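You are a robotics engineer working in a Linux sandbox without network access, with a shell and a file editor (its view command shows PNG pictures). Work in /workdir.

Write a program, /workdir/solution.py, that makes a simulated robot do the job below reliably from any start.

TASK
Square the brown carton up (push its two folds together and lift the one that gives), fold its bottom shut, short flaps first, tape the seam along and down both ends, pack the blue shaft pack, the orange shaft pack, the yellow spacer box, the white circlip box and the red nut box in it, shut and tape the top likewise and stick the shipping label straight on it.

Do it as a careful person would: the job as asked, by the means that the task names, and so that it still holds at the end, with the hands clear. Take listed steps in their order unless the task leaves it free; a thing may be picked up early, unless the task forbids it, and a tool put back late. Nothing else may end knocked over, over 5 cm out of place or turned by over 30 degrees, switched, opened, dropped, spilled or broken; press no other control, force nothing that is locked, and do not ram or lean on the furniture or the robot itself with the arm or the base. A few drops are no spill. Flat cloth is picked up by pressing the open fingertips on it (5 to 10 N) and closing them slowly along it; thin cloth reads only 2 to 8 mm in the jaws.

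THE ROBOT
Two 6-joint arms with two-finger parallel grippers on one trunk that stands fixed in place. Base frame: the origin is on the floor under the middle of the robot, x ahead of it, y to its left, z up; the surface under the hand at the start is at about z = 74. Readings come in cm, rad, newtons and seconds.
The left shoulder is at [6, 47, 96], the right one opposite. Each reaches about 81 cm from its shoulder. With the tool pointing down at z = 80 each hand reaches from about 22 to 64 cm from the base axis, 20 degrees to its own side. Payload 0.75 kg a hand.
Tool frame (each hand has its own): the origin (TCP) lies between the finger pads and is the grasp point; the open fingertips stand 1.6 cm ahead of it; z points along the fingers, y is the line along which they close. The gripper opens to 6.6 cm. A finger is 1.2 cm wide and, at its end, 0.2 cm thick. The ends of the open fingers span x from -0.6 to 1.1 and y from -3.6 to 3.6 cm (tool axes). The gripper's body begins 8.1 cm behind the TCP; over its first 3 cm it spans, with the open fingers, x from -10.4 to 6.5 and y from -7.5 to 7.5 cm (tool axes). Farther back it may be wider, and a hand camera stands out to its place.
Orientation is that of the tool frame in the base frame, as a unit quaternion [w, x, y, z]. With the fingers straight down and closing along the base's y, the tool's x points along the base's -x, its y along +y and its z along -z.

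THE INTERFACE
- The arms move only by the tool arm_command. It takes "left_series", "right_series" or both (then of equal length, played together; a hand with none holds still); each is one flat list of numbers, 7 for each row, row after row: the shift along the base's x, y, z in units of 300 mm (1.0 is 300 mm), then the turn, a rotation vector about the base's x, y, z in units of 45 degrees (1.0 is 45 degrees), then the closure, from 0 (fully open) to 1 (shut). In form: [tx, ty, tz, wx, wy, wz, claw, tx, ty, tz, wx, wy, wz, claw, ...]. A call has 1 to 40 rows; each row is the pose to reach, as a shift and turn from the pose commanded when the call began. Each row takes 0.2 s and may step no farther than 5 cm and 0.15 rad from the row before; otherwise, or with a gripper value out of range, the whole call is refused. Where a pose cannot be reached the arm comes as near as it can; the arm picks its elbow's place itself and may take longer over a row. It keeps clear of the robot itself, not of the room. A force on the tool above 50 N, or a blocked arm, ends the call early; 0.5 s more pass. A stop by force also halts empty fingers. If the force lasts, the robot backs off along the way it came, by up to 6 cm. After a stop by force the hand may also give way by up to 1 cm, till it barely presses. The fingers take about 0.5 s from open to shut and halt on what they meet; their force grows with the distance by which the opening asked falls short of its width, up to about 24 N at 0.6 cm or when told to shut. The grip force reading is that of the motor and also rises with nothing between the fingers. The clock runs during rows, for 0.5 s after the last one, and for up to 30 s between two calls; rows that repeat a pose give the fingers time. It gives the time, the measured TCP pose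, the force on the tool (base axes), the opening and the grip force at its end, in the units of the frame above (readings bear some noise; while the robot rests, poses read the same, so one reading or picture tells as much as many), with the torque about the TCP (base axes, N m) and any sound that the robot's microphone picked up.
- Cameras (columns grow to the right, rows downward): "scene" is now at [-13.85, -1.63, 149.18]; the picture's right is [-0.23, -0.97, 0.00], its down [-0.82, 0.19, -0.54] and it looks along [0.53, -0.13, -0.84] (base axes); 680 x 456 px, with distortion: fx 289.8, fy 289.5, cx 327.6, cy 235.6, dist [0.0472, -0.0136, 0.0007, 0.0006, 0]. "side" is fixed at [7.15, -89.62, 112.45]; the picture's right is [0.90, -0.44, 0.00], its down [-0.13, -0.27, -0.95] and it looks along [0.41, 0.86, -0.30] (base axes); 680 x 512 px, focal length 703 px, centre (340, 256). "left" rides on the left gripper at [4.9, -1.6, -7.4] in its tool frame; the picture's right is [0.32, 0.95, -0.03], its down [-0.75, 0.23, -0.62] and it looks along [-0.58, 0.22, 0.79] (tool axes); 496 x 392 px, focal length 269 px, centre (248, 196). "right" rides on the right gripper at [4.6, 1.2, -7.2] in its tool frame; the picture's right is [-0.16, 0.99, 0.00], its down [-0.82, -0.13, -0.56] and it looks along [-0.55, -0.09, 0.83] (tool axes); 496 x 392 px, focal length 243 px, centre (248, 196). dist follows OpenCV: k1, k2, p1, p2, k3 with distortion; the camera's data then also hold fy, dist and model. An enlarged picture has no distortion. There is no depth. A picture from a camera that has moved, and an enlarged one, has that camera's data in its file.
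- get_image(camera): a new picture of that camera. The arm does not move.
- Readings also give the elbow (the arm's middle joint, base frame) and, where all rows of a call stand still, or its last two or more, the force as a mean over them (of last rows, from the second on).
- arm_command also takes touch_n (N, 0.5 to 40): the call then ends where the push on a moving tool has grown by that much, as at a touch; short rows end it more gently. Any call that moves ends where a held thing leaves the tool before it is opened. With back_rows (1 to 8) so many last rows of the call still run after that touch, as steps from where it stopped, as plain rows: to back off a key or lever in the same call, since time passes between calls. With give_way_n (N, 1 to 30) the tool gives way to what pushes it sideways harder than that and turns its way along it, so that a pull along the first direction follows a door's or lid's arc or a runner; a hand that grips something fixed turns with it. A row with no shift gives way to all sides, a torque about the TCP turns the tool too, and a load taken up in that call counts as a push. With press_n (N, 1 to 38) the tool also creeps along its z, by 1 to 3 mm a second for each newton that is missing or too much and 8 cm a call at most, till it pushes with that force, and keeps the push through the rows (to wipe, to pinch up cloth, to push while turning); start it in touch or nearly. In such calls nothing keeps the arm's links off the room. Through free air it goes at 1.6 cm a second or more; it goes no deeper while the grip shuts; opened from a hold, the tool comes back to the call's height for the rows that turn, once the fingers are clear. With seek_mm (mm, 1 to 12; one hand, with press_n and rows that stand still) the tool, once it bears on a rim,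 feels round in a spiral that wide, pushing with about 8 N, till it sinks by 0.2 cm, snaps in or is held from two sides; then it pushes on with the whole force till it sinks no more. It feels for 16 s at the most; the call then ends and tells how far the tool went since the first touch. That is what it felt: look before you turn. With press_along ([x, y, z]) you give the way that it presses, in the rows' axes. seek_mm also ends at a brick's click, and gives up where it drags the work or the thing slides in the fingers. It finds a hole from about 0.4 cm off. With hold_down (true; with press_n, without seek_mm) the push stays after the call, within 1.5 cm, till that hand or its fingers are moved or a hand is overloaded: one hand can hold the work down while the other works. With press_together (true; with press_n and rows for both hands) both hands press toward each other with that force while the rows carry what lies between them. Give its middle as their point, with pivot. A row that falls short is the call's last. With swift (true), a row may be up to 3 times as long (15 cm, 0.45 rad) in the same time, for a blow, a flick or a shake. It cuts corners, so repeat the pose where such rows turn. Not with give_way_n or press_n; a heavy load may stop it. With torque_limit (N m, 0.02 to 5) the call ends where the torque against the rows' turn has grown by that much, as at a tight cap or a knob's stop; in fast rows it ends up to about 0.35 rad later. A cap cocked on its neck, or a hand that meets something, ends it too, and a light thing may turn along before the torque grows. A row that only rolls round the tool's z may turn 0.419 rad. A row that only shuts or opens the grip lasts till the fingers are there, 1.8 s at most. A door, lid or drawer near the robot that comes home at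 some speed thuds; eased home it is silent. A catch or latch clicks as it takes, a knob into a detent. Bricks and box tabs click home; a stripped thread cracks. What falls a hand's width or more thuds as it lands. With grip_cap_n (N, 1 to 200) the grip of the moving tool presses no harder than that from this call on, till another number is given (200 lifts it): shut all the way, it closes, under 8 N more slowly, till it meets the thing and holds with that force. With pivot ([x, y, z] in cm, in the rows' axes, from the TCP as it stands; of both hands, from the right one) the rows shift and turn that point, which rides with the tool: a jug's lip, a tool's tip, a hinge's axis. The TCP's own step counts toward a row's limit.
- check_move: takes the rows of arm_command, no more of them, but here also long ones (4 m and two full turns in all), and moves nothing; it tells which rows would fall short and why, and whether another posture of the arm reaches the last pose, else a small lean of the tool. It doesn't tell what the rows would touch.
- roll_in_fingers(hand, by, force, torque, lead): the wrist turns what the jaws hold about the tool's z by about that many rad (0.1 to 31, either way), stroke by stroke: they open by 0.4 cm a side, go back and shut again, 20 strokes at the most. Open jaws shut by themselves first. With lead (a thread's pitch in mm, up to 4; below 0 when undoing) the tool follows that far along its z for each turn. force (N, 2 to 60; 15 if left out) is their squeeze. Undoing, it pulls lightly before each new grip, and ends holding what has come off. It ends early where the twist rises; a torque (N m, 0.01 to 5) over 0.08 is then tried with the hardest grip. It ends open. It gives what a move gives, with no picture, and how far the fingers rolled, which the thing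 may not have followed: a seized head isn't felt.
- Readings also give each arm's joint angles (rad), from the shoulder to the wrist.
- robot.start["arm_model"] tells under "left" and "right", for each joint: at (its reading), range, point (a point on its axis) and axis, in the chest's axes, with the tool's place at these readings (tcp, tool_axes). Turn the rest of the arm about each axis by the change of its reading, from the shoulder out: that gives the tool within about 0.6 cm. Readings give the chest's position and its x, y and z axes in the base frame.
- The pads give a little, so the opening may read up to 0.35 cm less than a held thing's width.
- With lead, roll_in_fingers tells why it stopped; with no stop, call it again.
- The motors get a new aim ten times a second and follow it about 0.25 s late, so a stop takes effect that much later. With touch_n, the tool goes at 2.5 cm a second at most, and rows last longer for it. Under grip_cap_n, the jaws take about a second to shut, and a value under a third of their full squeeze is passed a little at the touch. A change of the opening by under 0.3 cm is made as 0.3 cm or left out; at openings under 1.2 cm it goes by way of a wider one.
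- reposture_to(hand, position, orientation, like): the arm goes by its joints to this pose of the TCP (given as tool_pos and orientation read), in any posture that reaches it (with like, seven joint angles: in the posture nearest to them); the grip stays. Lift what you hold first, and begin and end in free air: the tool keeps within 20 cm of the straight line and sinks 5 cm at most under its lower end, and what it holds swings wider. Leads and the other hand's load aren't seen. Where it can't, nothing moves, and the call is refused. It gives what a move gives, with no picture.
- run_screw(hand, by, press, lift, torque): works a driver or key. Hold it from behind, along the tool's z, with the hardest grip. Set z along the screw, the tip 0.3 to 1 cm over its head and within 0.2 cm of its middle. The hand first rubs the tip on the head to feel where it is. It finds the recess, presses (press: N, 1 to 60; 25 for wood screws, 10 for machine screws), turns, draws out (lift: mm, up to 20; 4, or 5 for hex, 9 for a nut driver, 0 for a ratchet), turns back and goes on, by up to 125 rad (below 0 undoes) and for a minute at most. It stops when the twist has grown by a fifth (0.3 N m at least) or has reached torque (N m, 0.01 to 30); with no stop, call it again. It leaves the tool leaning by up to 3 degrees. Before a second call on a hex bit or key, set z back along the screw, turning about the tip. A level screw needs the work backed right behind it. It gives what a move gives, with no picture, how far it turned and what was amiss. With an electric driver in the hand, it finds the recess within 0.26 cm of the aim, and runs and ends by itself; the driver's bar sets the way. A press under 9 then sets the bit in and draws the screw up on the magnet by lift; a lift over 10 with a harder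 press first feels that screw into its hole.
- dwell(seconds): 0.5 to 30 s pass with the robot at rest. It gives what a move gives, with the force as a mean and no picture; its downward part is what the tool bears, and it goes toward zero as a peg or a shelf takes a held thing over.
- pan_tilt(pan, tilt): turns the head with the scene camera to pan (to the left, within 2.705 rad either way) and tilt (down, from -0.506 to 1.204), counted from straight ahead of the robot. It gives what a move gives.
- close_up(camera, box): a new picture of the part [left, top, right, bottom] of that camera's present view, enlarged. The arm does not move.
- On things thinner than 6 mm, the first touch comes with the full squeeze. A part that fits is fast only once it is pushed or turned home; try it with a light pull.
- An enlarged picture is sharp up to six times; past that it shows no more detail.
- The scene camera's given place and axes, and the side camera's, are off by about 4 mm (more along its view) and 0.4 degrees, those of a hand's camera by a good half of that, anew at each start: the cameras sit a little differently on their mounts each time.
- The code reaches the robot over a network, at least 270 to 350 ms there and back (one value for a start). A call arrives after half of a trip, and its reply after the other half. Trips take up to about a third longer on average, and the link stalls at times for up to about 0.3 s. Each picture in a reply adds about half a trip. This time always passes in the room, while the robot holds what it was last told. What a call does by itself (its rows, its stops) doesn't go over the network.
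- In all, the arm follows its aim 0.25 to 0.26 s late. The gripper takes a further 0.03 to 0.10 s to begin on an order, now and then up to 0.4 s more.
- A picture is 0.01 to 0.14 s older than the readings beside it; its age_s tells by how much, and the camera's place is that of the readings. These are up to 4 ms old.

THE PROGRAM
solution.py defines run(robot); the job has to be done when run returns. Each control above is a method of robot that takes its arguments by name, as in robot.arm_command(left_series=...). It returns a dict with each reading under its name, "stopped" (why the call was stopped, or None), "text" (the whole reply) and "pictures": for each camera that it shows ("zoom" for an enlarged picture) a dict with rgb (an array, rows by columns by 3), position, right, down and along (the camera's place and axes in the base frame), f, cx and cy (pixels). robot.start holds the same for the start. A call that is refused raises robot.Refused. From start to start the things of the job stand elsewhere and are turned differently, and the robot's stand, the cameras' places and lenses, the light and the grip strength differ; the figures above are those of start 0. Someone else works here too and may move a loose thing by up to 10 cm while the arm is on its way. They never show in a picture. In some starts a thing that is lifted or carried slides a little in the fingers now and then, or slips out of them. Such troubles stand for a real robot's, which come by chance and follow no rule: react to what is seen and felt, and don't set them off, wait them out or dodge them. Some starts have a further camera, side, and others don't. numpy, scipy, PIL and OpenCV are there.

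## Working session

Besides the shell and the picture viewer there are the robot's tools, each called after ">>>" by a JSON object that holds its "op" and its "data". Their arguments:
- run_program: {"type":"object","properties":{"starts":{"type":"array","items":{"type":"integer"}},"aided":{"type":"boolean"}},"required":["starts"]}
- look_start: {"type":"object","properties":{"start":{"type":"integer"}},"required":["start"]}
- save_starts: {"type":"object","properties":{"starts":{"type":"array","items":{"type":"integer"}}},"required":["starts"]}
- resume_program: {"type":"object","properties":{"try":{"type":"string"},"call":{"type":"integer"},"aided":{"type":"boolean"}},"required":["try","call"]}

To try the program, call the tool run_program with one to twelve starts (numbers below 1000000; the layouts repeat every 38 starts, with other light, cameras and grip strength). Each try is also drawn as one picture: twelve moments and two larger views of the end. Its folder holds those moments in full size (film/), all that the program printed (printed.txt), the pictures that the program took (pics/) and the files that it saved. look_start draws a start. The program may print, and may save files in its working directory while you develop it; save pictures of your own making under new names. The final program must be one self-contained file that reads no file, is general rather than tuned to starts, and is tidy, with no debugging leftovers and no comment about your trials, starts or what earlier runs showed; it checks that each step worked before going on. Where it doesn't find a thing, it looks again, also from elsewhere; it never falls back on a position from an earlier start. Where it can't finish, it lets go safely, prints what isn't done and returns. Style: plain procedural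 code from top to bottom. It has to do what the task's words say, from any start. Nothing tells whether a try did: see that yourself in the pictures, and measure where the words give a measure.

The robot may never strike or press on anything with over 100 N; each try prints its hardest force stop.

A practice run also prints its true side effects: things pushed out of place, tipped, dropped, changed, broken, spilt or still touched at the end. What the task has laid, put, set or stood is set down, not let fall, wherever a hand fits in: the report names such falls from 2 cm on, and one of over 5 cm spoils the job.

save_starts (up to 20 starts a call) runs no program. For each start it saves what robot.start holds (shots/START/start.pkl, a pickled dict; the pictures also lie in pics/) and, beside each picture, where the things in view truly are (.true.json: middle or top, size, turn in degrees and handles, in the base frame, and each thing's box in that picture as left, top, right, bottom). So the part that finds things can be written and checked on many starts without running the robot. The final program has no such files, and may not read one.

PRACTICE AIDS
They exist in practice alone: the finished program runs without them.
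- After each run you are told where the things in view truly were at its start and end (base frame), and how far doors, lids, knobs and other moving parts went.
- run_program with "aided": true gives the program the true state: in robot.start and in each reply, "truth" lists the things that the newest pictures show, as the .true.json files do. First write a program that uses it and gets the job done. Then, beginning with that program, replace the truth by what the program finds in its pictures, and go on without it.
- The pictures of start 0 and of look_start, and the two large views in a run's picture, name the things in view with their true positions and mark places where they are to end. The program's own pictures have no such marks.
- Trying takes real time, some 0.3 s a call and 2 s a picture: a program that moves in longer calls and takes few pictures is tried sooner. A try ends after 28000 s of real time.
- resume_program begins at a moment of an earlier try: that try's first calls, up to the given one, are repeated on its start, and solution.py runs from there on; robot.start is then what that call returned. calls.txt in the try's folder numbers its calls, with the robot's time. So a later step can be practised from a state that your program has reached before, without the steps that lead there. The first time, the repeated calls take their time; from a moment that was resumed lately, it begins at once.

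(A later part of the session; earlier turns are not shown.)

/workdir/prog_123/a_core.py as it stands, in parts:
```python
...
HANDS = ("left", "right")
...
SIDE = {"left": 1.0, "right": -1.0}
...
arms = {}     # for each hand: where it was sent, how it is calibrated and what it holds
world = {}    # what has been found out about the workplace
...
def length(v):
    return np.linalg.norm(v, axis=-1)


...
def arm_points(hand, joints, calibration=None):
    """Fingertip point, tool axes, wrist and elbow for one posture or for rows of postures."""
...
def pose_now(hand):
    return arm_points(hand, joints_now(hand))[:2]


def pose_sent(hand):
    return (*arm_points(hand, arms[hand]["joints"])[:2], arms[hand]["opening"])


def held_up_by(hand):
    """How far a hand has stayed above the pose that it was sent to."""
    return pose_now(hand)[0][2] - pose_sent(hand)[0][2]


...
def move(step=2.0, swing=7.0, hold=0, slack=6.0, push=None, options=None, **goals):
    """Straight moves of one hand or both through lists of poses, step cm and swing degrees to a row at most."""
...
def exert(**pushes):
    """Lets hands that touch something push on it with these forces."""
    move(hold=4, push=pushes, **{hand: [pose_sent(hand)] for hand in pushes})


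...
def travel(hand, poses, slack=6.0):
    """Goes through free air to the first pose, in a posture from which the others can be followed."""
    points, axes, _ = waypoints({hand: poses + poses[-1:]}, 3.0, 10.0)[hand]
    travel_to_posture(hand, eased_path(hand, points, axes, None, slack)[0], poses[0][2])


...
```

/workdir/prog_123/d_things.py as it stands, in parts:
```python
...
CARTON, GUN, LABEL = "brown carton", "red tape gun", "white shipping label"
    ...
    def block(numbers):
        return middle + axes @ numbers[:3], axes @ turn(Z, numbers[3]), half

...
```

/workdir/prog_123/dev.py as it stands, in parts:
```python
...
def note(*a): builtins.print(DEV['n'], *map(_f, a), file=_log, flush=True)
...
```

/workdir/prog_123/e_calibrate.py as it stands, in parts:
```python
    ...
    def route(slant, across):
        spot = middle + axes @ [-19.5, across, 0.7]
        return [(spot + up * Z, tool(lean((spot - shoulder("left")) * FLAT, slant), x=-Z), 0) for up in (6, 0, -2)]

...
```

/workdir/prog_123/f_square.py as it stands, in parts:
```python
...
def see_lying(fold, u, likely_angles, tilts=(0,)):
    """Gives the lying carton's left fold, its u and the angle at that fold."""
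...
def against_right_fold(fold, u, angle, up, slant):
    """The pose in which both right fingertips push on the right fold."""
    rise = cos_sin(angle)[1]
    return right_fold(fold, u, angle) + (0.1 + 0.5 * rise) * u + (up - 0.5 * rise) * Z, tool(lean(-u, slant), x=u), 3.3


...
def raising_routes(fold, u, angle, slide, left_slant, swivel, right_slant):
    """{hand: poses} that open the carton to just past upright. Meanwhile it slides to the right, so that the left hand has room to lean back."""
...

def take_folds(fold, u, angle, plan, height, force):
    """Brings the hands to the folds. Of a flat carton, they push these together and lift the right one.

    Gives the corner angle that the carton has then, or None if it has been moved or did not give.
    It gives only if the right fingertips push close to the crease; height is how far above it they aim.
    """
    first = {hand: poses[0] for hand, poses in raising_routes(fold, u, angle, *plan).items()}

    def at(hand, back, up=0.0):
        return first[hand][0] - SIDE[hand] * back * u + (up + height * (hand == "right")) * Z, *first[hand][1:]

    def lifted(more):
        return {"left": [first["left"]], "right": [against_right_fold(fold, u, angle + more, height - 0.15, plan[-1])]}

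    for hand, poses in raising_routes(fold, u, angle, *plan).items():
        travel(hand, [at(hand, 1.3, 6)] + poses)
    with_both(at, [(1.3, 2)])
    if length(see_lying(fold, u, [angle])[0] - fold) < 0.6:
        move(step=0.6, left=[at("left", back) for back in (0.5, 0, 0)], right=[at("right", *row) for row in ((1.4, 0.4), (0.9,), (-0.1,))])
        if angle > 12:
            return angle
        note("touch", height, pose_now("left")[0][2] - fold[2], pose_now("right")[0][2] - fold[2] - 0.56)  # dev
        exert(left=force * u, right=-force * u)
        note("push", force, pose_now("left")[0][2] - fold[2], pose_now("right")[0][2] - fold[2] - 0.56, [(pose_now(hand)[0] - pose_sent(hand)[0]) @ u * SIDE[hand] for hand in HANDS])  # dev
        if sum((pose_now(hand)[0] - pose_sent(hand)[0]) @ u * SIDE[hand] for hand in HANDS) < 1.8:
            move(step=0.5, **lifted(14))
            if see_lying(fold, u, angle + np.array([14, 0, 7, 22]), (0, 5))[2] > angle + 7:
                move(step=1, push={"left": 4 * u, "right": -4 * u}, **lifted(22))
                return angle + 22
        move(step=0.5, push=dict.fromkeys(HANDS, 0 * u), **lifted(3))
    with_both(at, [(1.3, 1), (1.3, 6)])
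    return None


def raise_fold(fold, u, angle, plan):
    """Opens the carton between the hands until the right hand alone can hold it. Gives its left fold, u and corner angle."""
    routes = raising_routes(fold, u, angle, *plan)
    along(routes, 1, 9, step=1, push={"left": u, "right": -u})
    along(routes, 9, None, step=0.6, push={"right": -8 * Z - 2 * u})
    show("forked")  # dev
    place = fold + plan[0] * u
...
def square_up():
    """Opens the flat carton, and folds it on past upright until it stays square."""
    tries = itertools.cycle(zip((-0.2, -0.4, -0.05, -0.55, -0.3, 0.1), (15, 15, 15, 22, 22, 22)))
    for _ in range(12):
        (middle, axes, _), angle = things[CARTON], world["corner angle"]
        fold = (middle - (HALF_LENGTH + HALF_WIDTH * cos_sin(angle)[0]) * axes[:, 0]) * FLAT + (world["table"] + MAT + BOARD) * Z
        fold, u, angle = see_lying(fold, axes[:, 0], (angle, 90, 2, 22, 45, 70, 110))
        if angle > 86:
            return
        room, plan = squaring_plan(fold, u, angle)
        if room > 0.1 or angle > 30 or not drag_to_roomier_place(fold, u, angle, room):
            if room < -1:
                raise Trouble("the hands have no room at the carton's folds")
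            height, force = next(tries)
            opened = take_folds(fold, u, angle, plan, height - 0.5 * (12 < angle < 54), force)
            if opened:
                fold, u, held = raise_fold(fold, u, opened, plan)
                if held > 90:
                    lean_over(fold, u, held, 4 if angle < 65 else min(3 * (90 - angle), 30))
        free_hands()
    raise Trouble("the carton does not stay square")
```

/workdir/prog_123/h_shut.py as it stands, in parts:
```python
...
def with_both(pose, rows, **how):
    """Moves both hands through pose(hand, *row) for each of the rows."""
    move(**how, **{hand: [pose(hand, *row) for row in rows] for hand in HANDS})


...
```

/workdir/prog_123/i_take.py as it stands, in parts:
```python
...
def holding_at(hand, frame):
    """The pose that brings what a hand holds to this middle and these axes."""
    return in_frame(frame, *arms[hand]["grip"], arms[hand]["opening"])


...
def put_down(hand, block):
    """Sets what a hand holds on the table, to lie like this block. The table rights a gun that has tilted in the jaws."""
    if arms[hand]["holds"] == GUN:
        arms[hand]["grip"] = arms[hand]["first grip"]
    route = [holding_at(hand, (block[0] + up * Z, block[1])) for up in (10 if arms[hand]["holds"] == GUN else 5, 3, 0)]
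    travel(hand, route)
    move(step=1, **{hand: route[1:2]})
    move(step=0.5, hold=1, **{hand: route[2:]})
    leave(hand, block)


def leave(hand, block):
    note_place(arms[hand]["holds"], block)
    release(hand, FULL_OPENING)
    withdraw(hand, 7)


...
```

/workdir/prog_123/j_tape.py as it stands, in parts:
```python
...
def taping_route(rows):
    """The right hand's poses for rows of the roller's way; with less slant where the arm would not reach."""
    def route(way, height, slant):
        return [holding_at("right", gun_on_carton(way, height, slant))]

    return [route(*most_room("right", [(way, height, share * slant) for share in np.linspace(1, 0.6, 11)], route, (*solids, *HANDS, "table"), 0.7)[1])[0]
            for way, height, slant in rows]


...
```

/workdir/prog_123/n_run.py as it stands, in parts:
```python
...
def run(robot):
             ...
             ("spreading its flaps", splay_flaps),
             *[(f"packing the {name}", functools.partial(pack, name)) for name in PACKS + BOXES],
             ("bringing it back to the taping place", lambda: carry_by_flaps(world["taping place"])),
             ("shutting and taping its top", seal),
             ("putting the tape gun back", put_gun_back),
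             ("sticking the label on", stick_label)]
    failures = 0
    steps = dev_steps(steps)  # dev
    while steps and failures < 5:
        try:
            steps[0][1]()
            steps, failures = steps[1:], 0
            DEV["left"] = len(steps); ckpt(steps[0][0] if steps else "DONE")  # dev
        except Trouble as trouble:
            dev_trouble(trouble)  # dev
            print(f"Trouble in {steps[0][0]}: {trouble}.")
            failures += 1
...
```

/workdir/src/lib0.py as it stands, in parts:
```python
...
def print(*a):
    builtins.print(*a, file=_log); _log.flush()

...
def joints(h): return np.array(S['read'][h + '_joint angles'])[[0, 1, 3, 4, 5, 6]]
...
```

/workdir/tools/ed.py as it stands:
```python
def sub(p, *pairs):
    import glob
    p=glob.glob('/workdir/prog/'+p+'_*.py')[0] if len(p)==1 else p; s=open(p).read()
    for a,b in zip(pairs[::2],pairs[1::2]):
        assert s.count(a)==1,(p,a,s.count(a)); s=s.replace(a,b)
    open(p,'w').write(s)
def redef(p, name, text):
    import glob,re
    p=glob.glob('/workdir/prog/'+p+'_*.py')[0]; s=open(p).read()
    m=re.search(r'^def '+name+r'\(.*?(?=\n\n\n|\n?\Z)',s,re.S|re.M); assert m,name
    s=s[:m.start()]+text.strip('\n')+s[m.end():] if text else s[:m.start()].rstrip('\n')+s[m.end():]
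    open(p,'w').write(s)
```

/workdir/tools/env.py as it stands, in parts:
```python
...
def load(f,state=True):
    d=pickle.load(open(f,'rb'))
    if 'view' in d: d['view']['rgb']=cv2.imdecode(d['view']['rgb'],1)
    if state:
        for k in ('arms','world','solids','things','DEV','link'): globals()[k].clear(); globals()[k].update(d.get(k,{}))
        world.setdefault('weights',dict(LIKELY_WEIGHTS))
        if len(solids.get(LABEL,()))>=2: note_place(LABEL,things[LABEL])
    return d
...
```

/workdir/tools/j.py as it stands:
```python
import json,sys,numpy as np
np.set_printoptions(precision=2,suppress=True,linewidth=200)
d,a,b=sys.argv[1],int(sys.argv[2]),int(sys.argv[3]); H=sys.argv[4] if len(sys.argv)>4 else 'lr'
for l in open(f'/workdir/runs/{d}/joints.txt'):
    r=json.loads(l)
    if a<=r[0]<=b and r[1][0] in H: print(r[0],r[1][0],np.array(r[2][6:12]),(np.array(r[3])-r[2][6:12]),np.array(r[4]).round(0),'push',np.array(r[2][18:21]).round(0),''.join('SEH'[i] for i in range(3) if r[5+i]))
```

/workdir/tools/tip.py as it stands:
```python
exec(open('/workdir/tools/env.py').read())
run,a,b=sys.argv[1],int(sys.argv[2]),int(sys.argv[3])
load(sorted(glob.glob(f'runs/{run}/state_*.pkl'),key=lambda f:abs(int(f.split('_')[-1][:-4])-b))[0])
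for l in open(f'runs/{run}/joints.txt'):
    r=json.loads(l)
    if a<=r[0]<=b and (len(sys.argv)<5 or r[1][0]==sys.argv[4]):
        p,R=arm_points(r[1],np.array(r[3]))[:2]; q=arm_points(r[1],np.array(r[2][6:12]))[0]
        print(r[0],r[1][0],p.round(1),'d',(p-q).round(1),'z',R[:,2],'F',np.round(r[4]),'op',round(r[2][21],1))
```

```bash
cd /workdir && python3 tools/tip.py 123_start71 361 376 r; python3 tools/j.py 123_start71 362 366 r; grep -n -E '^(36[0-9]|37[0-9]|38[0-5]) ' runs/123_start71*/log.txt | cut -c1-260 | head -30; python3 tools/tip.py 123_start69 290 296 r; python3 tools/j.py 123_start69 291 295 r;  grep -n -E '^(29[0-6]) ' runs/123_start69*/log.txt | cut -c1-220
```

```text
362 r [ 39.  -41.3  85.1] d [-0.1 -0.  -0.1] z [ 0.59 -0.17 -0.79] F [0. 2. 0.] op 0.0
363 r [ 39.  -41.4  78.1] d [-0.1 -0.1 -0.1] z [ 0.59 -0.17 -0.79] F [-0.  0.  3.] op 0.0
364 r [ 40.2 -41.3  77. ] d [1.1 0.  1.8] z [ 0.64 -0.16 -0.75] F [-1.  2.  1.] op 0.0
367 r [ 40.2 -41.3  77. ] d [ 0.  0. -0.] z [ 0.64 -0.16 -0.75] F [-3.  1.  0.] op 0.0
368 r [ 38.2 -40.9  81.3] d [-0.3 -0.1 -0.4] z [ 0.63 -0.17 -0.76] F [  5.   3. -12.] op 0.0
369 r [ 38.4 -40.6  86.5] d [-0.1  0.2 -0.2] z [ 0.63 -0.16 -0.76] F [  1.  -2. -11.] op 0.0
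371 r [ 38.9 -41.3  85. ] d [-0.2  0.  -0.2] z [ 0.59 -0.17 -0.79] F [-7. -1. -0.] op 0.0
372 r [ 38.9 -41.5  77.9] d [-0.2 -0.2 -0.3] z [ 0.59 -0.18 -0.79] F [-1. -1.  2.] op 0.0
373 r [ 40.  -41.3  76.7] d [ 0.9 -0.   1.5] z [ 0.63 -0.17 -0.76] F [-2.  3.  2.] op 0.0
362 r [ 0.41 -0.04  2.55 -1.38  0.45 -1.16] [-0.    0.    0.    0.01 -0.   -0.02] [0. 2. 0.] push [0. 0. 0.] EH
363 r [ 0.41  0.26  2.58 -2.07  0.5  -0.41] [-0.    0.    0.   -0.01 -0.    0.01] [-0.  0.  3.] push [0. 0. 0.] EH
364 r [ 0.41  0.39  2.57 -2.26  0.57 -0.19] [-0.   -0.05  0.    0.01  0.02 -0.01] [-1.  2.  1.] push [0. 0. 0.] SEH
164:364 ! (stopped in row 7 (right hand): the force on the tool passed its limit at 50 N (the readings are from after the stop); the commanded pose is now the measured one)
165:365 TROUBLE stopped in row 7 (right hand): the force on the tool passed its limit at 50 N (the readings are from after the stop); the commanded pose is now the measured one (seal:2122 put_down:1900 move:511 follow:379 go_on_after:408)
166:365 CKPT trouble t 802.10 cpu 61.97
167:373 ! (stopped in row 7 (right hand): the force on the tool passed its limit at 50 N (the readings are from after the stop); the commanded pose is now the measured one)
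168:374 RECOVERY stopped in row 7 (right hand): the force on the tool passed its limit at 50 N (the readings are from after the stop); the commanded pose is now the measured one
290 r [ 32.2 -56.9  78.2] d [-0.1  0.1 -0.1] z [ 0.28 -0.55 -0.79] F [ 2. -0.  3.] op 5.5
292 r [ 32.5 -56.9  75.3] d [ 0.2  0.1 -0. ] z [ 0.29 -0.55 -0.79] F [-6. -1.  6.] op 5.5
293 r [ 32.6 -57.   75.4] d [ 0.2 -0.   0. ] z [ 0.29 -0.55 -0.78] F [-2. -1. -2.] op 0.0
295 r [ 32.6 -56.9  75.4] d [ 0.   0.1 -0. ] z [ 0.29 -0.55 -0.78] F [-1.  1.  1.] op 0.0
296 r [ 32.6 -56.9  75.4] d [ 0.   0.1 -0. ] z [ 0.29 -0.55 -0.78] F [-0. -0.  2.] op 4.7
292 r [ 0.1   0.36  2.65 -1.81  0.62 -0.23] [ 0.    0.   -0.01  0.    0.   -0.  ] [-6. -1.  6.] push [0. 0. 0.] E
293 r [ 0.1   0.36  2.65 -1.81  0.62 -0.23] [ 0.    0.   -0.01  0.01  0.01 -0.01] [-2. -1. -2.] push [0. 0. 0.] SE
295 r [ 0.1   0.37  2.65 -1.81  0.63 -0.24] [ 0.  0.  0.  0. -0.  0.] [-1.  1.  1.] push [0. 0. 0.] 
121:291 spotted red tape gun right 1.00 0.76 [ 35.44 -59.08  76.73] -62.60 err [ 0.15  0.02 -0.07] 0.40
122:293 ! (stopped in row 1 (right hand): the force on the tool passed its limit at 50 N (the readings are from after the stop); the commanded pose is now the measured one)
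123:294 RETRY stopped in row 1 (right hand): the force on the tool passed its limit at 50 N (the readings are from after the stop); the commanded pose is now the measured one
```

```bash
cd /workdir && cat tools/ed.py && cat prog/l_pack.py
```

```text
def sub(p, *pairs):
    import glob
    p=glob.glob('/workdir/prog/'+p+'_*.py')[0] if len(p)==1 else p; s=open(p).read()
    for a,b in zip(pairs[::2],pairs[1::2]):
        assert s.count(a)==1,(p,a,s.count(a)); s=s.replace(a,b)
    open(p,'w').write(s)
def redef(p, name, text):
    import glob,re
    p=glob.glob('/workdir/prog/'+p+'_*.py')[0]; s=open(p).read()
    m=re.search(r'^def '+name+r'\(.*?(?=\n\n\n|\n?\Z)',s,re.S|re.M); assert m,name
    s=s[:m.start()]+text.strip('\n')+s[m.end():] if text else s[:m.start()].rstrip('\n')+s[m.end():]
    open(p,'w').write(s)
# ------------------------------------------------------------------ packing

FLOOR = BOARD / 2 - HINGE_HEIGHTS[1]
# Where things go in the carton, as u, w and the height that they rest on: the packs side by side, the boxes in a row on them.
PACK_SLOTS = [(0, across, FLOOR) for across in (2.5, -2.5)]
BOX_SLOTS = [(way, 0, FLOOR + 2.8) for way in (8.8, -8.2, 0.3)]
BOX_CORNER = np.array([28.0, 32.0])   # boxes that are in the way go as near to here as they can
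# Ways to take a pack or box, the easiest first: from which end, and how far the hand leans along it and across it.
MOVING_GRIPS = sorted(itertools.product((0, 180), range(-32, 57, 8), (0, 7, -7, 13, -13, 20, -20, 26, -26)),
                      key=lambda grip: abs(grip[1]) + 3 * abs(grip[2]))
LIFTING_GRIPS = [grip for grip in MOVING_GRIPS if grip[1] <= 32]
DRAWING_GRIPS = sorted(itertools.product((0, 180), range(-12, 49, 12), (0, 9, -9, 18, -18, 25, -25, 31, -31, 34, -34)),
                       key=lambda grip: abs(grip[1] - 13) + 3 * abs(grip[2]))


def splay_flaps():
    """Bends the upper flaps outward to give a hand room between them."""
    see_standing()
    bend_flaps_outward(X, -Y)
    for hand in HANDS:
        park(hand)
    see_standing(SPREAD, (SPREAD[0], *OPEN[1:]))
    if max(world["upper flaps"][::2]) > -4:
        raise Trouble("the flaps do not stay apart")


@functools.cache
def leaning_fingers(end, slant, sideways):
    return turn(Z, end) @ turn(X, sideways) @ tool(lean(X, slant), x=-X)


def around(block, end, slant, sideways, back=0.0, offset=0.0, play=1.8):
    """A pose with a finger on each side of a pack or box. The hand leans by slant along it and by sideways across it."""
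    half = block[2]
    opening = min(2 * half[1] + play, FULL_OPENING)
    fingers = leaning_fingers(end, slant, sideways)
    lowest = 0.55 + (opening / 2 - 0.6) * abs(cos_sin(sideways)[1]) + 0.6 * abs(cos_sin(slant)[1])
    depth = 0.4 + min(half[2] - lowest, 0.8)
    return in_frame(block, [offset, 0, 0.4] - (depth / fingers[2, 2] + back) * fingers[:, 2], fingers, opening)


def route_around(block, grip, offset=0.0):
    return [around(block, *grip, back, offset, play) for back, play in ((10, 1.8), (3.5, 1.8), (0, 1.8), (0, 0.8))]


def weight_to_allow(name):
    """A box may weigh nearly as much as a pack."""
    return max(world["weights"][name], 4.3)


def likely_grips(hand, name, block, grips, offset, weight, margin=0.08, least=0.0):
    """Those of the grips that a hand has the reach, the strength and the room for."""
    fingers = block[1] @ np.array([leaning_fingers(*grip) for grip in grips])
    tips = block[0] + offset * block[1][:, 0] + 0.4 * Z - fingers[:, :, 2] / fingers[:, 2:, 2] / 2
    joints = postures_for(hand, tips, fingers)
    fit = (joint_margin(joints).max(1) > margin) & (strength_to_spare(hand, tips, fingers, weight) > 0.3)
    if fit.any():
        fit[fit] = clearance(hand, joints[fit, 0], 2 * block[2][1] + 1, (name, "table", *HANDS)) > least
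    return list(itertools.compress(grips, fit))


def room_to_grip(hand, name, block, grip):
    """How much room a hand has to take a pack or box that lies like this block."""
    return room_along(hand, route_around(block, grip) + [around((block[0] + 5 * Z, *block[1:]), *grip)], (name, "table", *HANDS))


def route_into(hand, name, slot, slant, pitch, carried_at, opening):
    """Poses that lower a thing, whose middle is at carried_at in the tool's axes, into a slot. The hand leans to the carton's middle."""
    inward, half = SIDE[hand] * X, things[name][2]
    fingers = turn(X, 4.6 * slot[1]) @ tool(lean(inward, slant), x=-inward)
    return [on_carton(slot + (half[2] + 0.3 + 0.1 * abs(slot[1]) + up) * Z - fingers @ carried_at, fingers, opening)
            for up in (15 - slot[2] + half[0] * abs(cos_sin(pitch)[1]), 2, 0)]


def room_to_lower(hand, name, slot, slant, pitch):
    return room_along(hand, route_into(hand, name, slot, slant, pitch, -0.8 * Z, 2 * things[name][2][1] + 1), ("table", *HANDS))


def packing_plan(name, block, slots, reserve=0.0):
    """The best hand, grip, slot and slant in the carton for a thing that lies like this block, or None."""
    @functools.cache
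    def room_at_table(hand, grip):
        return room_to_grip(hand, name, block, grip)

    def awkwardness(hand, grip, slot, slant):
        roll = 4.6 * slot[1] * SIDE[hand] - grip[2]
        return abs(grip[1]) + 3 * abs(grip[2]) + abs(roll) + 5 * abs(slant - grip[1]) + 40 * slots.index(slot) * (name in BOXES)

    grips, room_in_carton = upright(LIFTING_GRIPS, 13 if name in PACKS else 7), functools.cache(room_to_lower)
    plans = sorted(((hand, grip, slot, grip[1] + pitch) for hand in HANDS
                    for grip in likely_grips(hand, name, block, grips, 0, weight_to_allow(name) + 0.4 * reserve)
                    for slot in slots for pitch in (0, 4, -8, 8, -16)), key=lambda plan: awkwardness(*plan))
    for least, least_inside in ((1.0, 0.3), (0.2 + 0.7 * reserve, 0.35 * reserve - 0.1), (0.2 + 0.7 * reserve, 1.45 * reserve - 1.2)):
        for hand, grip, slot, slant in plans:
            if room_at_table(hand, grip) > least and room_in_carton(hand, name, slot, slant, slant - grip[1]) > least_inside:
                return hand, grip, slot, slant
    return None


def clear_of_carton(block):
    return gap_to(outline_of(block), [things[CARTON]]).min() > 1.2


def can_be_packed(name, block, slots, reserve):
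    """Whether a thing that lies like this block could be packed. A carton that was taken aside counts as brought back."""
    if not stands_at(world["taping place"]):
        return packing_plan(name, block, slots, reserve)
    with carton_imagined(world["packing place"], world["upper flaps"], SHUT):
        return clear_of_carton(block) and packing_plan(name, block, slots, reserve)


def drawn(block, offset, swing, pull, lift=0.0):
    """Where a pack that is held at an offset from its middle lies, when it is swung round its other end, pulled and lifted."""
    (middle, axes, half), end = block, np.sign(offset)
    turned = axes @ turn(Z, swing) @ turn(Y, -end * np.degrees(lift / (2 * half[0])))
    return middle + end * ((half[0] + pull) * turned[:, 0] - half[0] * axes[:, 0]), turned, half


def stages_of(name, draws):
    """How a pack lies before and after each stroke (swing, pull) of the draws (hand, offset, strokes)."""
    stages = [things[name]]
    for _, offset, strokes in draws:
        for stroke in strokes:
            stages.append(drawn(stages[-1], offset, *stroke))
    return stages


def drawing_route(name, draw, grip):
    """Poses that take a pack near one end, draw it over the table and leave it. In leaning fingers it stands on an edge, and rolls off it."""
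    offset, stages, tilt = draw[1], stages_of(name, [draw]), leaning_fingers(*grip)[1, 2]
    middle, axes, half = stages[-1]
    before_rolling = (middle - 3.5 * tilt * abs(tilt) * axes[:, 1] + (0.2 + 3.5 * tilt ** 2) * Z, axes, half)
    return (route_around(stages[0], grip, offset) + [around(drawn(block, offset, 0, 0, 1.3), *grip, 0, offset, 0.8) for block in stages]
            + [around(before_rolling, *grip, back, offset, 0.8) for back in (0, 0.3, 6)])


def trips(before, after, offset):
    """Whether the end of a pack that lies on the table would be pushed against the mat's edge."""
    gaps = [gap_to(middle - np.sign(offset) * half[0] * axes[:, 0], [world["mat"]]) for middle, axes, half in (before, after)]
    return gaps[0] > -2 and gaps[1] < min(gaps[0], 2)


def upright(grips, most):
    """Those of the grips that lean across the thing by no more than this."""
    return [grip for grip in grips if abs(grip[2]) <= most]


def search_draws(name, slots, careful, least):
    """Searches for draws that bring a pack to where it can be lifted. Gives them and the grip for the first, or None.

    A careful plan leans the hand little, and leaves its later draws a reserve, as a pack does not end just where it is drawn to.
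    """
    def gaps(block):
        return gaps_to(outline_of(block), all_but(name)).min(1)

    def offer(effort, block, grips, draws):
        way_to_go = min(length((block[0] - shoulder(hand)) * FLAT) for hand in HANDS)
        if grips:
            heapq.heappush(queue, (effort + way_to_go, draws, effort, block, grips))

    def offer_new_draws(effort, block, draws):
        for hand, share in itertools.product(HANDS, (0.88, -0.88, 0.6, -0.6) if name in PACKS else (0.6, -0.6)):
            offer(effort + 18 - 12 * abs(share), block, upright(DRAWING_GRIPS, 25 if careful else 90), draws + [(hand, share * block[2][0], ())])

    @functools.cache
    def best_grip(draw):
        return most_room(draw[0], first_grips[draw], lambda *grip: drawing_route(name, draw, grip), (name, "table", *HANDS), 0.3)

    first_gaps, first_grips, queue, seen = gaps(things[name]) - 0.4, {}, [], set()
    offer_new_draws(0, things[name], [])
    while queue and len(seen) < 12000:
        _, draws, effort, block, grips = heapq.heappop(queue)
        hand, offset, strokes = draws[-1]
        state = (hand, offset, not strokes, *np.round(block[0] / 2), round(yaw_of(block[1][:, 0]) / 8))
        if state in seen or (gaps(block) < np.minimum(1.6 if draws[1:] and careful else 0.8, first_gaps)).any():
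            continue
        if draws[1:] and best_grip(draws[0])[0] < least:
            continue
        seen.add(state)
        grips = likely_grips(hand, name, block, grips, offset, 0, 0.14 if draws[1:] and careful else 0.04, 0 if draws[1:] else least + 0.4)
        if not grips:
            continue
        first_grips.setdefault(draws[0], grips)
        for swing, pull in ((8, 0), (-8, 0), (0, 3), (0, -3)):
            after = drawn(block, offset, swing, pull)
            if gap_to(after[0], [world["table top"]]) < -5 and (pull >= 0 or not trips(block, after, offset)):
                offer(effort + 1 + 2 * (pull < 0), after, upright(grips, 90 if pull >= 0 else 18 if careful else 25),
                      draws[:-1] + [(hand, offset, (*strokes, (swing, pull)))])
        if strokes:
            offer_new_draws(effort + abs(grips[0][2]) / 6, block, draws)
            if can_be_packed(name, block, slots, 1.0) and best_grip(draws[0])[0] > least:
                note("search", len(seen), len(draws))  # dev
                return draws, best_grip(draws[0])[1]
    note("search", len(seen), "failed")  # dev
    return None


def drawing_plan(name, slots, careful):
    return search_draws(name, slots, careful, -0.4) or (None if careful else search_draws(name, slots, careful, -1.0))


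def plan_without_boxes(name, slots, careful):
    boxes = {box: solids.pop(box) for box in BOXES if box in solids}
    plan = drawing_plan(name, slots, careful)
    solids.update(boxes)
    return plan


def cleared_drawing_plan(name, slots, careful):
    """Moves the boxes off the way that a thing is best drawn along, and gives the plan for drawing it."""
    plan = plan_without_boxes(name, slots, careful)
    for margin in (3, 9) if plan else ():
        clear_boxes([(middle, axes, half + margin) for middle, axes, half in stages_of(name, plan[0])], 1)
        if among_boxes := drawing_plan(name, slots, careful):
            return among_boxes
    return None


def draw_nearer(name, draws, grip):
    """A pack is too heavy to lift at arm's length, so it is first drawn nearer by one end."""
    hand = draws[0][0]
    note("draw", name, hand, draws[0][1], "".join({8: "L", -8: "R", 3: "p", -3: "X"}[sum(s)] for s in draws[0][2]), grip)  # dev
    park(OTHER[hand])
    come_around(hand, name, lambda: drawing_route(name, draws[0], grip))
    route = drawing_route(name, draws[0], grip)
    move(step=0.9, hold=1, **{hand: route[2:4]})
    squeeze(hand, name)
    show("end grip", [hand])  # dev
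    if not gripped(hand, name):
        raise Trouble(f"the {name} is not in the jaws")
    move(step=0.4, hold=1, push={hand: world["weights"][name] / 2 * Z}, **{hand: [(*route[4][:2], 0)]})
    move(step=0.8, swing=3, **{hand: [(*pose[:2], 0) for pose in route[5:-3]]})
    show("drawn", [hand])  # dev
    move(step=0.4, push={hand: 0 * Z}, **{hand: [(*route[-3][:2], 0)]})
    move(hold=3, **{hand: [(*route[-2][:2], 5.5)]})
    move(**{hand: [(*route[-1][:2], 5.5)]})
    note_place(name, stages_of(name, draws[:1])[-1])
    note("expected", things[name][0], yaw_of(things[name][1][:, 0]))  # dev
    if not confirmed(name, look(hand)):
        park(hand)
        find(name)


def raking_route(name, side, share, yaw, angle, beyond):
    """Poses that hook the shut fingers over a thing's top edge on one side, and draw it back, though not against the mat's edge."""
    (middle, axes, half), away = things[name], heading(yaw)
    fingers, spot = tool(lean(away, angle), x=-Z), half * share * heading(side + 90)
    tip = spot + half * (heading(side) + Z) + beyond * (away - 0.33 * Z) - 0.6 * fingers[:, 0]
    pull = np.clip(abs(gap_to(middle + axes @ (spot - half * heading(side)), [world["mat"]])), 1.5, 4)
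    return [in_frame(things[name], tip - back * away + up * Z, fingers, 0) for back, up in ((4, 7), (0, 2), (0, 0), (pull, 0), (pull, 5))]


def raking_plan(name):
    """The hand, and the numbers for the raking route, with which a thing is raked onto free table; or None."""
    middle, axes, half = things[name]
    spots = list(itertools.product((90, 270), (0.8, -0.8, 0.92, -0.92))) * (name in PACKS) + [(side, 0) for side in (0, 90, 180, 270)]
    for beyond, angle, swivel, hand, (side, share) in itertools.product((1, 0.6), (54, 61, 48), (0, 8, -8, 16, -16), HANDS, spots):
        yaw = swivel + yaw_of((middle - shoulder(hand)) @ axes + half * share * heading(side + 90))
        route = raking_route(name, side, share, yaw, angle, beyond)
        raked_part = (route[3][0] * FLAT + middle * Z - 3 * axes @ heading(yaw), axes, np.minimum(half, 4))
        if heading(yaw) @ heading(side) > 0.75 and gap_to_others(name, raked_part) > 0.3 and room_along(hand, route, (name, "table", *HANDS)) > -0.3:
            return hand, (side, share, yaw, angle, beyond)
    return None


def rake_nearer(name):
    """What lies too far off to be gripped is raked a little nearer."""
    plan = raking_plan(name)
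    note("rake", name, plan)  # dev
    if not plan:
        raise Trouble(f"the {name} is out of reach")
    hand, way = plan
    park(OTHER[hand])
    come_around(hand, name, lambda: raking_route(name, *way))
    route = raking_route(name, *way)
    move(step=0.5, **{hand: route[2:3]})
    exert(**{hand: -10 * Z})
    move(step=0.3, **{hand: route[3:4]})
    exert(**{hand: 0 * Z})
    move(**{hand: route[4:]})
    park(hand)
    find(name)


def moving_plan(name, suits):
    """The hand, grip and block with which a box gets to a free spot that suits(block), near to the left arm, or None."""
    def with_fingers(block):
        return (*block[:2], block[2] + 1.6 * Y)

    def awkwardness(hand, grip):
        lack = -min(strength_to_spare(hand, *around(things[name], *grip)[:2], weight_to_allow(name) + 1.5), 0)
        return abs(grip[1]) + 3 * abs(grip[2]) + 3 * min(lack, 15)

    middle, _, half = things[name]
    others = [with_fingers(things[box]) for box in BOXES if box != name and box in solids]
    spots = np.array(sorted(itertools.product(range(22, 60), range(-10, 51), [middle[2]]), key=lambda spot: length(spot[:2] - BOX_CORNER)))
    spots = spots[(gap_to(spots, [world["table top"]]) < -3.2) & (gap_to(spots, all_but(name)) > 4.5)]
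    rooms = {hand: {grip: room_to_grip(hand, name, things[name], grip) for grip in sorted(MOVING_GRIPS, key=functools.partial(awkwardness, hand))}
             for hand in HANDS}
    for least, hand in itertools.product((0.5, 0, -0.4, -0.7, -1), HANDS):
        grips = {}
        for grip in (grip for grip, room in rooms[hand].items() if room > least):
            grips.setdefault((*grip[:2], 0), grip)
        for spot, yaw in itertools.product(spots if grips else (), (90, -90, 60, -120, 120, -60, 0, 180)):
            goal = (spot, turn(Z, yaw), half)
            if gap_to(outline_of(goal), others).min() > 1 and gap_to_others(name, with_fingers(goal)) > 1 and suits(goal):
                for squared in likely_grips(hand, name, goal, list(grips), 0, 0):
                    if room_to_grip(hand, name, goal, squared) > 0.7:
                        return hand, grips[squared], goal
    return None


def shifting_plan(name, hand, grip):
    """The shortest free shift of a box to where the hand need not lean across it, or None."""
    block, squared = things[name], (*grip[:2], 0)
    least_gaps = np.minimum(gaps_to(outline_of(block), all_but(name)).min(1) - 0.3, 0.8)
    least_room = min(room_to_grip(hand, name, block, grip) - 0.3, 0.3)
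    for far, yaw in itertools.product(range(2, 21), range(0, 360, 15)):
        stages = [(block[0] + way * heading(yaw), *block[1:]) for way in np.linspace(1, far, far // 2 + 1)]
        if (gap_to(stages[-1][0], [world["table top"]]) < -4 and likely_grips(hand, name, stages[-1], [squared], 0, world["weights"][name])
                and (gaps_to([outline_of(stage) for stage in stages], all_but(name)).min(1) > least_gaps).all()
                and room_to_grip(hand, name, stages[-1], squared) > 0.9
                and all(room_to_grip(hand, name, stage, grip) > least_room for stage in stages)):
            return far * heading(yaw)
    return None


def shift_box(name, hand, grip, shift):
    """Shifts a box just above the table, so that it cannot fall."""
    reach_round(hand, name, lambda: route_around(things[name], grip))
    close_on(hand, name)
    move(step=0.6, **{hand: [shifted(hand, way) for way in (0.5 * Z, shift + 0.5 * Z, shift)]})
    show("shifted", [hand])  # dev
    leave(hand, (things[name][0] + shift, *things[name][1:]))
    park(hand)
    if not confirmed(name, look_closely(corners_of(*things[name]), 5)):
        raise Trouble(f"the {name} has not come along")


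def move_aside(name, hand, grip, goal):
    """Carries a box to the goal. From fingers that lean across it, it drops easily; these only shift it to where it can be gripped squarely."""
    note("aside", name, hand, grip, things[name][0], goal[0], yaw_of(goal[1][:, 0]))  # dev
    if abs(grip[2]) > 7 and (shift := shifting_plan(name, hand, grip)) is not None:
        note("SHIFT", shift)  # dev
        shift_box(name, hand, grip, shift)
        grip = (*grip[:2], 0)
    if abs(grip[2]) > 7: note("NOSHIFT")  # dev
    take(hand, name, lambda: route_around(things[name], grip))
    put_down(hand, goal)
    park(hand)


def well_placed(name, zones, margin, block):
    """Whether a box would be out of the zones, and could be taken while the carton stands open at the packing place."""
    if gap_to(outline_of(block), zones).min() < margin:
        return False
    with carton_imagined(world["packing place"], SPREAD, SHUT):
        return any(room_to_grip("left", name, block, grip) > 0.8 for grip in likely_grips("left", name, block, MOVING_GRIPS, 0, 0))


def clear_boxes(zones, rounds):
    """Moves the boxes out of the zones. From the second round on, all are moved closer together to make room."""
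    boxes = sorted((name for name in BOXES if name in solids), key=lambda name: length(find(name)[0][:2] - BOX_CORNER))
    for k, name in enumerate(boxes * rounds):
        misplaced = [box for box in boxes if not well_placed(box, zones, 0, things[box])]
        if name in misplaced or (misplaced and k >= len(boxes)):
            plan = moving_plan(name, functools.partial(well_placed, name, zones, 0.7))
            if plan and (name in misplaced or length(plan[2][0] - things[name][0]) > 1.2):
                move_aside(name, *plan)


def make_room():
    """Moves the boxes away from where the carton is going to be handled."""
    middle, axes, half = find(CARTON)
    needed = [(middle - 24 * axes[:, 0], axes, np.array([4.0, 3.0, 9.0])), (middle - 22 * axes[:, 0], axes, np.array([3.5, 13.5, 9.0])),
              (*standing_frame(*world["packing place"]), CARTON_HALF + [2, 2, 20])]
    clear_boxes(needed, 3)
    if any(gap_to(outline_of(things[name]), needed).min() < -1 for name in BOXES):
        raise Trouble("a box is in the carton's way")


def shift_carton(place):
    note("CARTON", place)  # dev
    carry_by_flaps(place)
    for hand in HANDS:
        park(hand)


def bring_nearer(name, slots):
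    """Takes one step toward having a thing where it can be packed. If the carton is in the way, it is taken aside meanwhile."""
    aside = stands_at(world["taping place"])
    if aside and can_be_packed(name, things[name], slots, 0.3):
        return shift_carton(world["packing place"])
    if name in BOXES and (detour := moving_plan(name, lambda block: can_be_packed(name, block, slots, 0))):
        return move_aside(name, *detour)
    if drawing := cleared_drawing_plan(name, slots, True):
        return draw_nearer(name, *drawing)
    with carton_imagined(world["taping place"], world["upper flaps"], SHUT):
        more_room_aside = not aside and clear_of_carton(things[name]) and plan_without_boxes(name, slots, True)
    if more_room_aside:
        return shift_carton(world["taping place"])
    if drawing := cleared_drawing_plan(name, slots, False):
        return draw_nearer(name, *drawing)
    return rake_nearer(name)


def slipped_in(name, slots):
    """Looks whether a thing that has left the fingers over the carton lies in it. If so, it is noted as packed."""
    (middle, axes, half), carton = things[name], things[CARTON]
    if gap_to(middle, [carton]) > 0:
        return False
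    slot = min(slots, key=lambda slot: length(carton[0] + carton[1] @ slot - middle))
    start = middle * FLAT + (carton[0][2] + slot[2] + half[2]) * Z
    for hand in HANDS:
        if view := peek(hand, start):
            _, agreement, seen = best_fit(view, name.split()[0], hidden_part(view), lambda n: as_parts([(start + n[:3], axes @ turn(Z, n[3]), half)]),
                                          [[0, 0, 0, yaw] for yaw in (0, 15, -15)], [1.5, 1.5, 0.3, 10], 0.4)
            dev_view("slipped", view); note("slipped in", name, agreement, seen)  # dev
            park(hand)
            if agreement > 0.55 and seen > 0.3:
                world["packed"][name] = slot
                del solids[name]
                return True
    return False


def put_in(name, slots, hand, grip, slot, slant):
    """Carries a thing into its slot. If it swings in the jaws on the way, it goes to the free slot where it comes down flattest."""
    def route():
        return route_into(hand, name, slot, slant, slant - held_at, arms[hand]["weight point"], 0)

    ways_in = [way for way in itertools.product(slots, range(-32, 49, 4)) if room_to_lower(hand, name, *way, 0) > 0.2] + [(slot, slant)]
    held_at = grip[1]
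    park(OTHER[hand])
    take(hand, name, lambda: route_around(things[name], grip))
    try:
        travel(hand, route())
    except Trouble:
        if name in PACKS and gripped(hand, name):   # the arm could not raise it
            world["weights"][name] += 0.8
        raise
    see_in_hand(hand)
    held_at = np.degrees(np.arctan2(*-arms[hand]["grip"][1][2, ::2]))
    if abs(held_at - grip[1]) > 12:
        slot, slant = min(ways_in, key=lambda way: abs(way[1] - held_at))
        note("SWUNG", held_at, slot, slant)  # dev
        travel(hand, route())
    see_standing()
    above, nearly, down = route()
    move(step=1, hold=1, **{hand: [above, nearly]})
    move(step=0.4, hold=1, **{hand: [down]})
    show("down", [hand]); dev_inside(hand)  # dev
    if held_up_by(hand) > (1.4 if name in PACKS else 0.9) or not gripped(hand, name):
        raise Trouble(f"the {name} does not get down into the carton")
    width, from_neighbour = float(reading(hand, "width")), 0.18 * slot[1] * things[CARTON][1][:, 1]
    release(hand, min(width + 0.4, FULL_OPENING))
    world["packed"][name] = slot
    move(step=0.15, hold=1, **{hand: [shifted(hand, from_neighbour, min(width + 1.2, FULL_OPENING))]})
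    move(step=1.2, **{hand: [(*above[:2], arms[hand]["opening"])]})
    dev_inside(hand)  # dev
    park(hand)


def pack(name):
    """Puts a pack or box into the carton, after bringing it to where a hand can lift it."""
    slots = [slot for slot in (PACK_SLOTS if name in PACKS else BOX_SLOTS) if slot not in world["packed"].values()]
    see_standing()
    if name in world["packed"] or slipped_in(name, slots):
        return None
    find(name)
    for _ in range(12):
        if plan := packing_plan(name, things[name], slots):
            note("plan", name, plan)  # dev
            return put_in(name, slots, *plan)
        bring_nearer(name, slots)
    raise Trouble(f"no hand can bring the {name} to the carton")
```

```bash
cd /workdir && cat > /tmp/e1.py <<'EOF'
exec(open('/workdir/tools/ed.py').read())
redef('f','take_folds','''
def take_folds(fold, u, angle, plan, height, force):
    """Brings the hands to the folds. Of a flat carton, they push these together and lift the right one.

    Gives the corner angle that the carton has then, or None if it has been moved or did not give.
    It gives only if the right fingertips push close to the crease; height is how far above it they aim.
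    """
    first = {hand: poses[0] for hand, poses in raising_routes(fold, u, angle, *plan).items()}

    def at(hand, back, up=0.0):
        return first[hand][0] - SIDE[hand] * back * u + (up + height * (hand == "right")) * Z, *first[hand][1:]

    def lifted(more):
        return {"left": [first["left"]], "right": [against_right_fold(fold, u, angle + more, height - 0.15, plan[-1])]}

    def ahead(hand):
        return (pose_now(hand)[0] - pose_sent(hand)[0]) @ u * SIDE[hand]

    def gives():
        exert(left=force * u, right=-force * u)
        note("push", force, pose_now("left")[0][2] - fold[2], pose_now("right")[0][2] - fold[2] - 0.56, [ahead(hand) for hand in HANDS])  # dev
        if ahead("left") + ahead("right") < 1.8:
            move(step=0.5, **lifted(14))
            if see_lying(fold, u, angle + np.array([14, 0, 7, 22]), (0, 5))[2] > angle + 7:
                move(step=1, push={"left": 4 * u, "right": -4 * u}, **lifted(22))
                return True
        move(step=0.5, push=dict.fromkeys(HANDS, 0 * u), **lifted(3))
        return False

    for hand, poses in raising_routes(fold, u, angle, *plan).items():
        travel(hand, [at(hand, 1.3, 6)] + poses)
    with_both(at, [(1.3, 2)])
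    if length(see_lying(fold, u, [angle])[0] - fold) < 0.6:
        move(step=0.6, left=[at("left", back) for back in (0.5, 0, 0)], right=[at("right", *row) for row in ((1.4, 0.4), (0.9,), (-0.1,))])
        if angle > 12:
            return angle
        note("touch", height, pose_now("left")[0][2] - fold[2], pose_now("right")[0][2] - fold[2] - 0.56, ahead("right"))  # dev
        stuck_on_mat = ahead("right") < -0.8
        if not stuck_on_mat and gives():
            return angle + 22
    with_both(at, [(1.3, 1), (1.3, 6)])
    return None
''')
sub('f','''    tries = itertools.cycle(zip((-0.2, -0.4, -0.05, -0.55, -0.3, 0.1), (15, 15, 15, 22, 22, 22)))
''','''    tries = world.setdefault("pushes to try", list(zip((-0.2, -0.03, -0.4, 0.12, -0.55, -0.3), (15, 15, 15, 22, 22, 22))))
''','''            height, force = next(tries)
''','''            tries.append(tries.pop(0))
            height, force = tries[-1]
''')
sub('j','np.linspace(1, 0.6, 11)','np.linspace(1, 0.44, 15)')
sub('n','failures < 5','failures < 8')
sub('i','''    route = [holding_at(hand, (block[0] + up * Z, block[1])) for up in (10 if arms[hand]["holds"] == GUN else 5, 3, 0)]
    travel(hand, route)
    move(step=1, **{hand: route[1:2]})
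    move(step=0.5, hold=1, **{hand: route[2:]})
    leave(hand, block)
''','''    route = [holding_at(hand, (block[0] + up * Z, block[1])) for up in (10 if arms[hand]["holds"] == GUN else 5, 3, 1, 0.5, 0)]
    travel(hand, route)
    move(step=1, **{hand: route[1:2]})
    for pose in route[2:]:
        move(step=0.5, hold=1, **{hand: [pose]})
        note("lowered", held_up_by(hand))  # dev
        if held_up_by(hand) > 0.6:
            break
    leave(hand, block)
''')
EOF
python3 /tmp/e1.py && python3 - <<'EOF'
import json,glob,sys,numpy as np,re
sys.argv=['x']
exec(open('/workdir/tools/tip.py').read().split('for ')[0]) if False else None
EOF
cat tools/tip.py; cat tools/s.sh; cat tools/dryall.sh
```

```text
exec(open('/workdir/tools/env.py').read())
run,a,b=sys.argv[1],int(sys.argv[2]),int(sys.argv[3])
load(sorted(glob.glob(f'runs/{run}/state_*.pkl'),key=lambda f:abs(int(f.split('_')[-1][:-4])-b))[0])
for l in open(f'runs/{run}/joints.txt'):
    r=json.loads(l)
    if a<=r[0]<=b and (len(sys.argv)<5 or r[1][0]==sys.argv[4]):
        p,R=arm_points(r[1],np.array(r[3]))[:2]; q=arm_points(r[1],np.array(r[2][6:12]))[0]
        print(r[0],r[1][0],p.round(1),'d',(p-q).round(1),'z',R[:,2],'F',np.round(r[4]),'op',round(r[2][21],1))
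#!/bin/bash
# s.sh RUN : one-line stage summary and troubles
cd /workdir; for R in $(ls -d runs/$1_* | sort -V); do echo "== ${R#runs/} $(grep -E 'CKPT [a-zD]' $R/log.txt | grep -vE 'CKPT (trouble|end)' | tail -1 | cut -c1-70)"; grep -E "TROUBLE|CRASH|RECOVERY|OFF POST|thud|${G:-zzzz}" $R/log.txt | cut -c1-${W:-190}; done
#!/bin/bash
# dryall.sh exp.py [starts]: two processes; output sorted in /tmp/all.txt
cd /workdir; E=$1; shift; S=${@:-$(seq 0 37)}; export OMP_NUM_THREADS=1 OPENBLAS_NUM_THREADS=1; rm -f /tmp/dry_*.txt
echo $S | tr ' ' '\n' | xargs -P2 -I{} sh -c "timeout ${T:-200} python3 -u tools/dry3.py $E {} > /tmp/dry_{}.txt 2>&1"
for s in $S; do echo "[$s] $(sed 's/ shaft pack//; s/ spacer box\| circlip box\| nut box//; s/.run:[0-9]*., //g; s/.dev_trouble:[0-9]*., //; s/^ *//' /tmp/dry_$s.txt | tr '\n' ';')"; done > /tmp/all.txt
```

```bash
cd /workdir && cat > /tmp/dz.py <<'EOF'
exec(open('/workdir/tools/env.py').read())
out=[]
for d in sorted(glob.glob('runs/12[03]_*')):
    load(sorted(glob.glob(f'{d}/state_*.pkl'),key=lambda f:-int(f.split('_')[-1][:-4]))[0])
    rows=[json.loads(l) for l in open(d+'/joints.txt')]
    for h in HANDS:
        rs=[r for r in rows if r[1]==h]
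        for a,b,c in zip(rs,rs[1:],rs[2:]):
            if a[7] and b[7] and not c[7]:
                pa=arm_points(h,np.array(a[3]))[0]; qa=arm_points(h,np.array(a[2][6:12]))[0]
                pb=arm_points(h,np.array(b[3]))[0]; qb=arm_points(h,np.array(b[2][6:12]))[0]
                if abs(qa[2]-qb[2]-3)<0.1: out.append((h[0],round(pa[2]-qa[2],1),round(pb[2]-qb[2],1)))
print(' '.join(f'{h}{a}/{b}' for h,a,b in sorted(out)))
EOF
python3 /tmp/dz.py
```

```text
l-0.3/-0.0 l-0.2/-0.0 l-0.2/-0.0 l-0.2/0.1 l-0.2/0.1 l-0.2/0.3 l-0.1/-0.1 l-0.1/-0.1 l-0.1/-0.1 l-0.1/-0.0 l-0.1/-0.0 l-0.1/0.0 l-0.1/-0.0 l-0.1/-0.0 l-0.1/0.0 l-0.1/-0.0 l-0.1/-0.0 l-0.1/0.0 l-0.1/0.0 l-0.1/-0.0 l-0.1/-0.0 l-0.1/-0.0 l-0.1/0.4 l0.0/0.0 l-0.0/0.0 l-0.0/0.0 l0.0/0.0 l0.0/-0.0 l-0.0/-0.0 l-0.0/0.0 l-0.0/0.0 l0.0/-0.0 l-0.0/-0.0 l0.0/-0.0 l-0.0/0.0 l-0.0/-0.0 l0.0/-0.0 l0.0/0.0 l-0.0/0.0 l-0.0/0.0 l-0.0/0.1 l0.0/0.1 l-0.0/0.1 l0.0/0.1 l0.0/0.1 l0.0/0.3 l0.0/0.3 l0.1/0.0 l0.1/-0.0 l0.1/-0.0 r-0.6/0.1 r-0.5/0.0 r-0.4/0.0 r-0.4/-0.0 r-0.4/0.0 r-0.4/0.0 r-0.4/0.1 r-0.4/0.1 r-0.3/0.1 r-0.3/0.1 r-0.3/0.1 r-0.3/0.2 r-0.2/-0.0 r-0.2/0.0 r-0.2/-0.0 r-0.2/-0.0 r-0.2/0.1 r-0.2/0.1 r-0.2/0.1 r-0.2/0.1 r-0.2/0.1 r-0.2/0.1 r-0.2/0.1 r-0.2/0.1 r-0.2/0.1 r-0.2/0.3 r-0.2/1.4 r-0.1/0.0 r-0.1/0.0 r-0.1/0.1 r-0.1/0.1 r-0.1/0.1 r-0.1/0.1 r-0.1/0.1 r-0.1/0.1 r-0.1/0.1 r-0.1/0.1 r-0.1/0.1 r-0.1/0.2 r-0.1/0.5 r-0.0/0.0 r-0.0/0.1 r0.0/0.1 r-0.0/0.1 r-0.0/0.1 r0.0/0.3 r-0.0/0.3 r0.0/0.4 r0.0/0.6 r0.1/0.2 r0.1/0.2
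```

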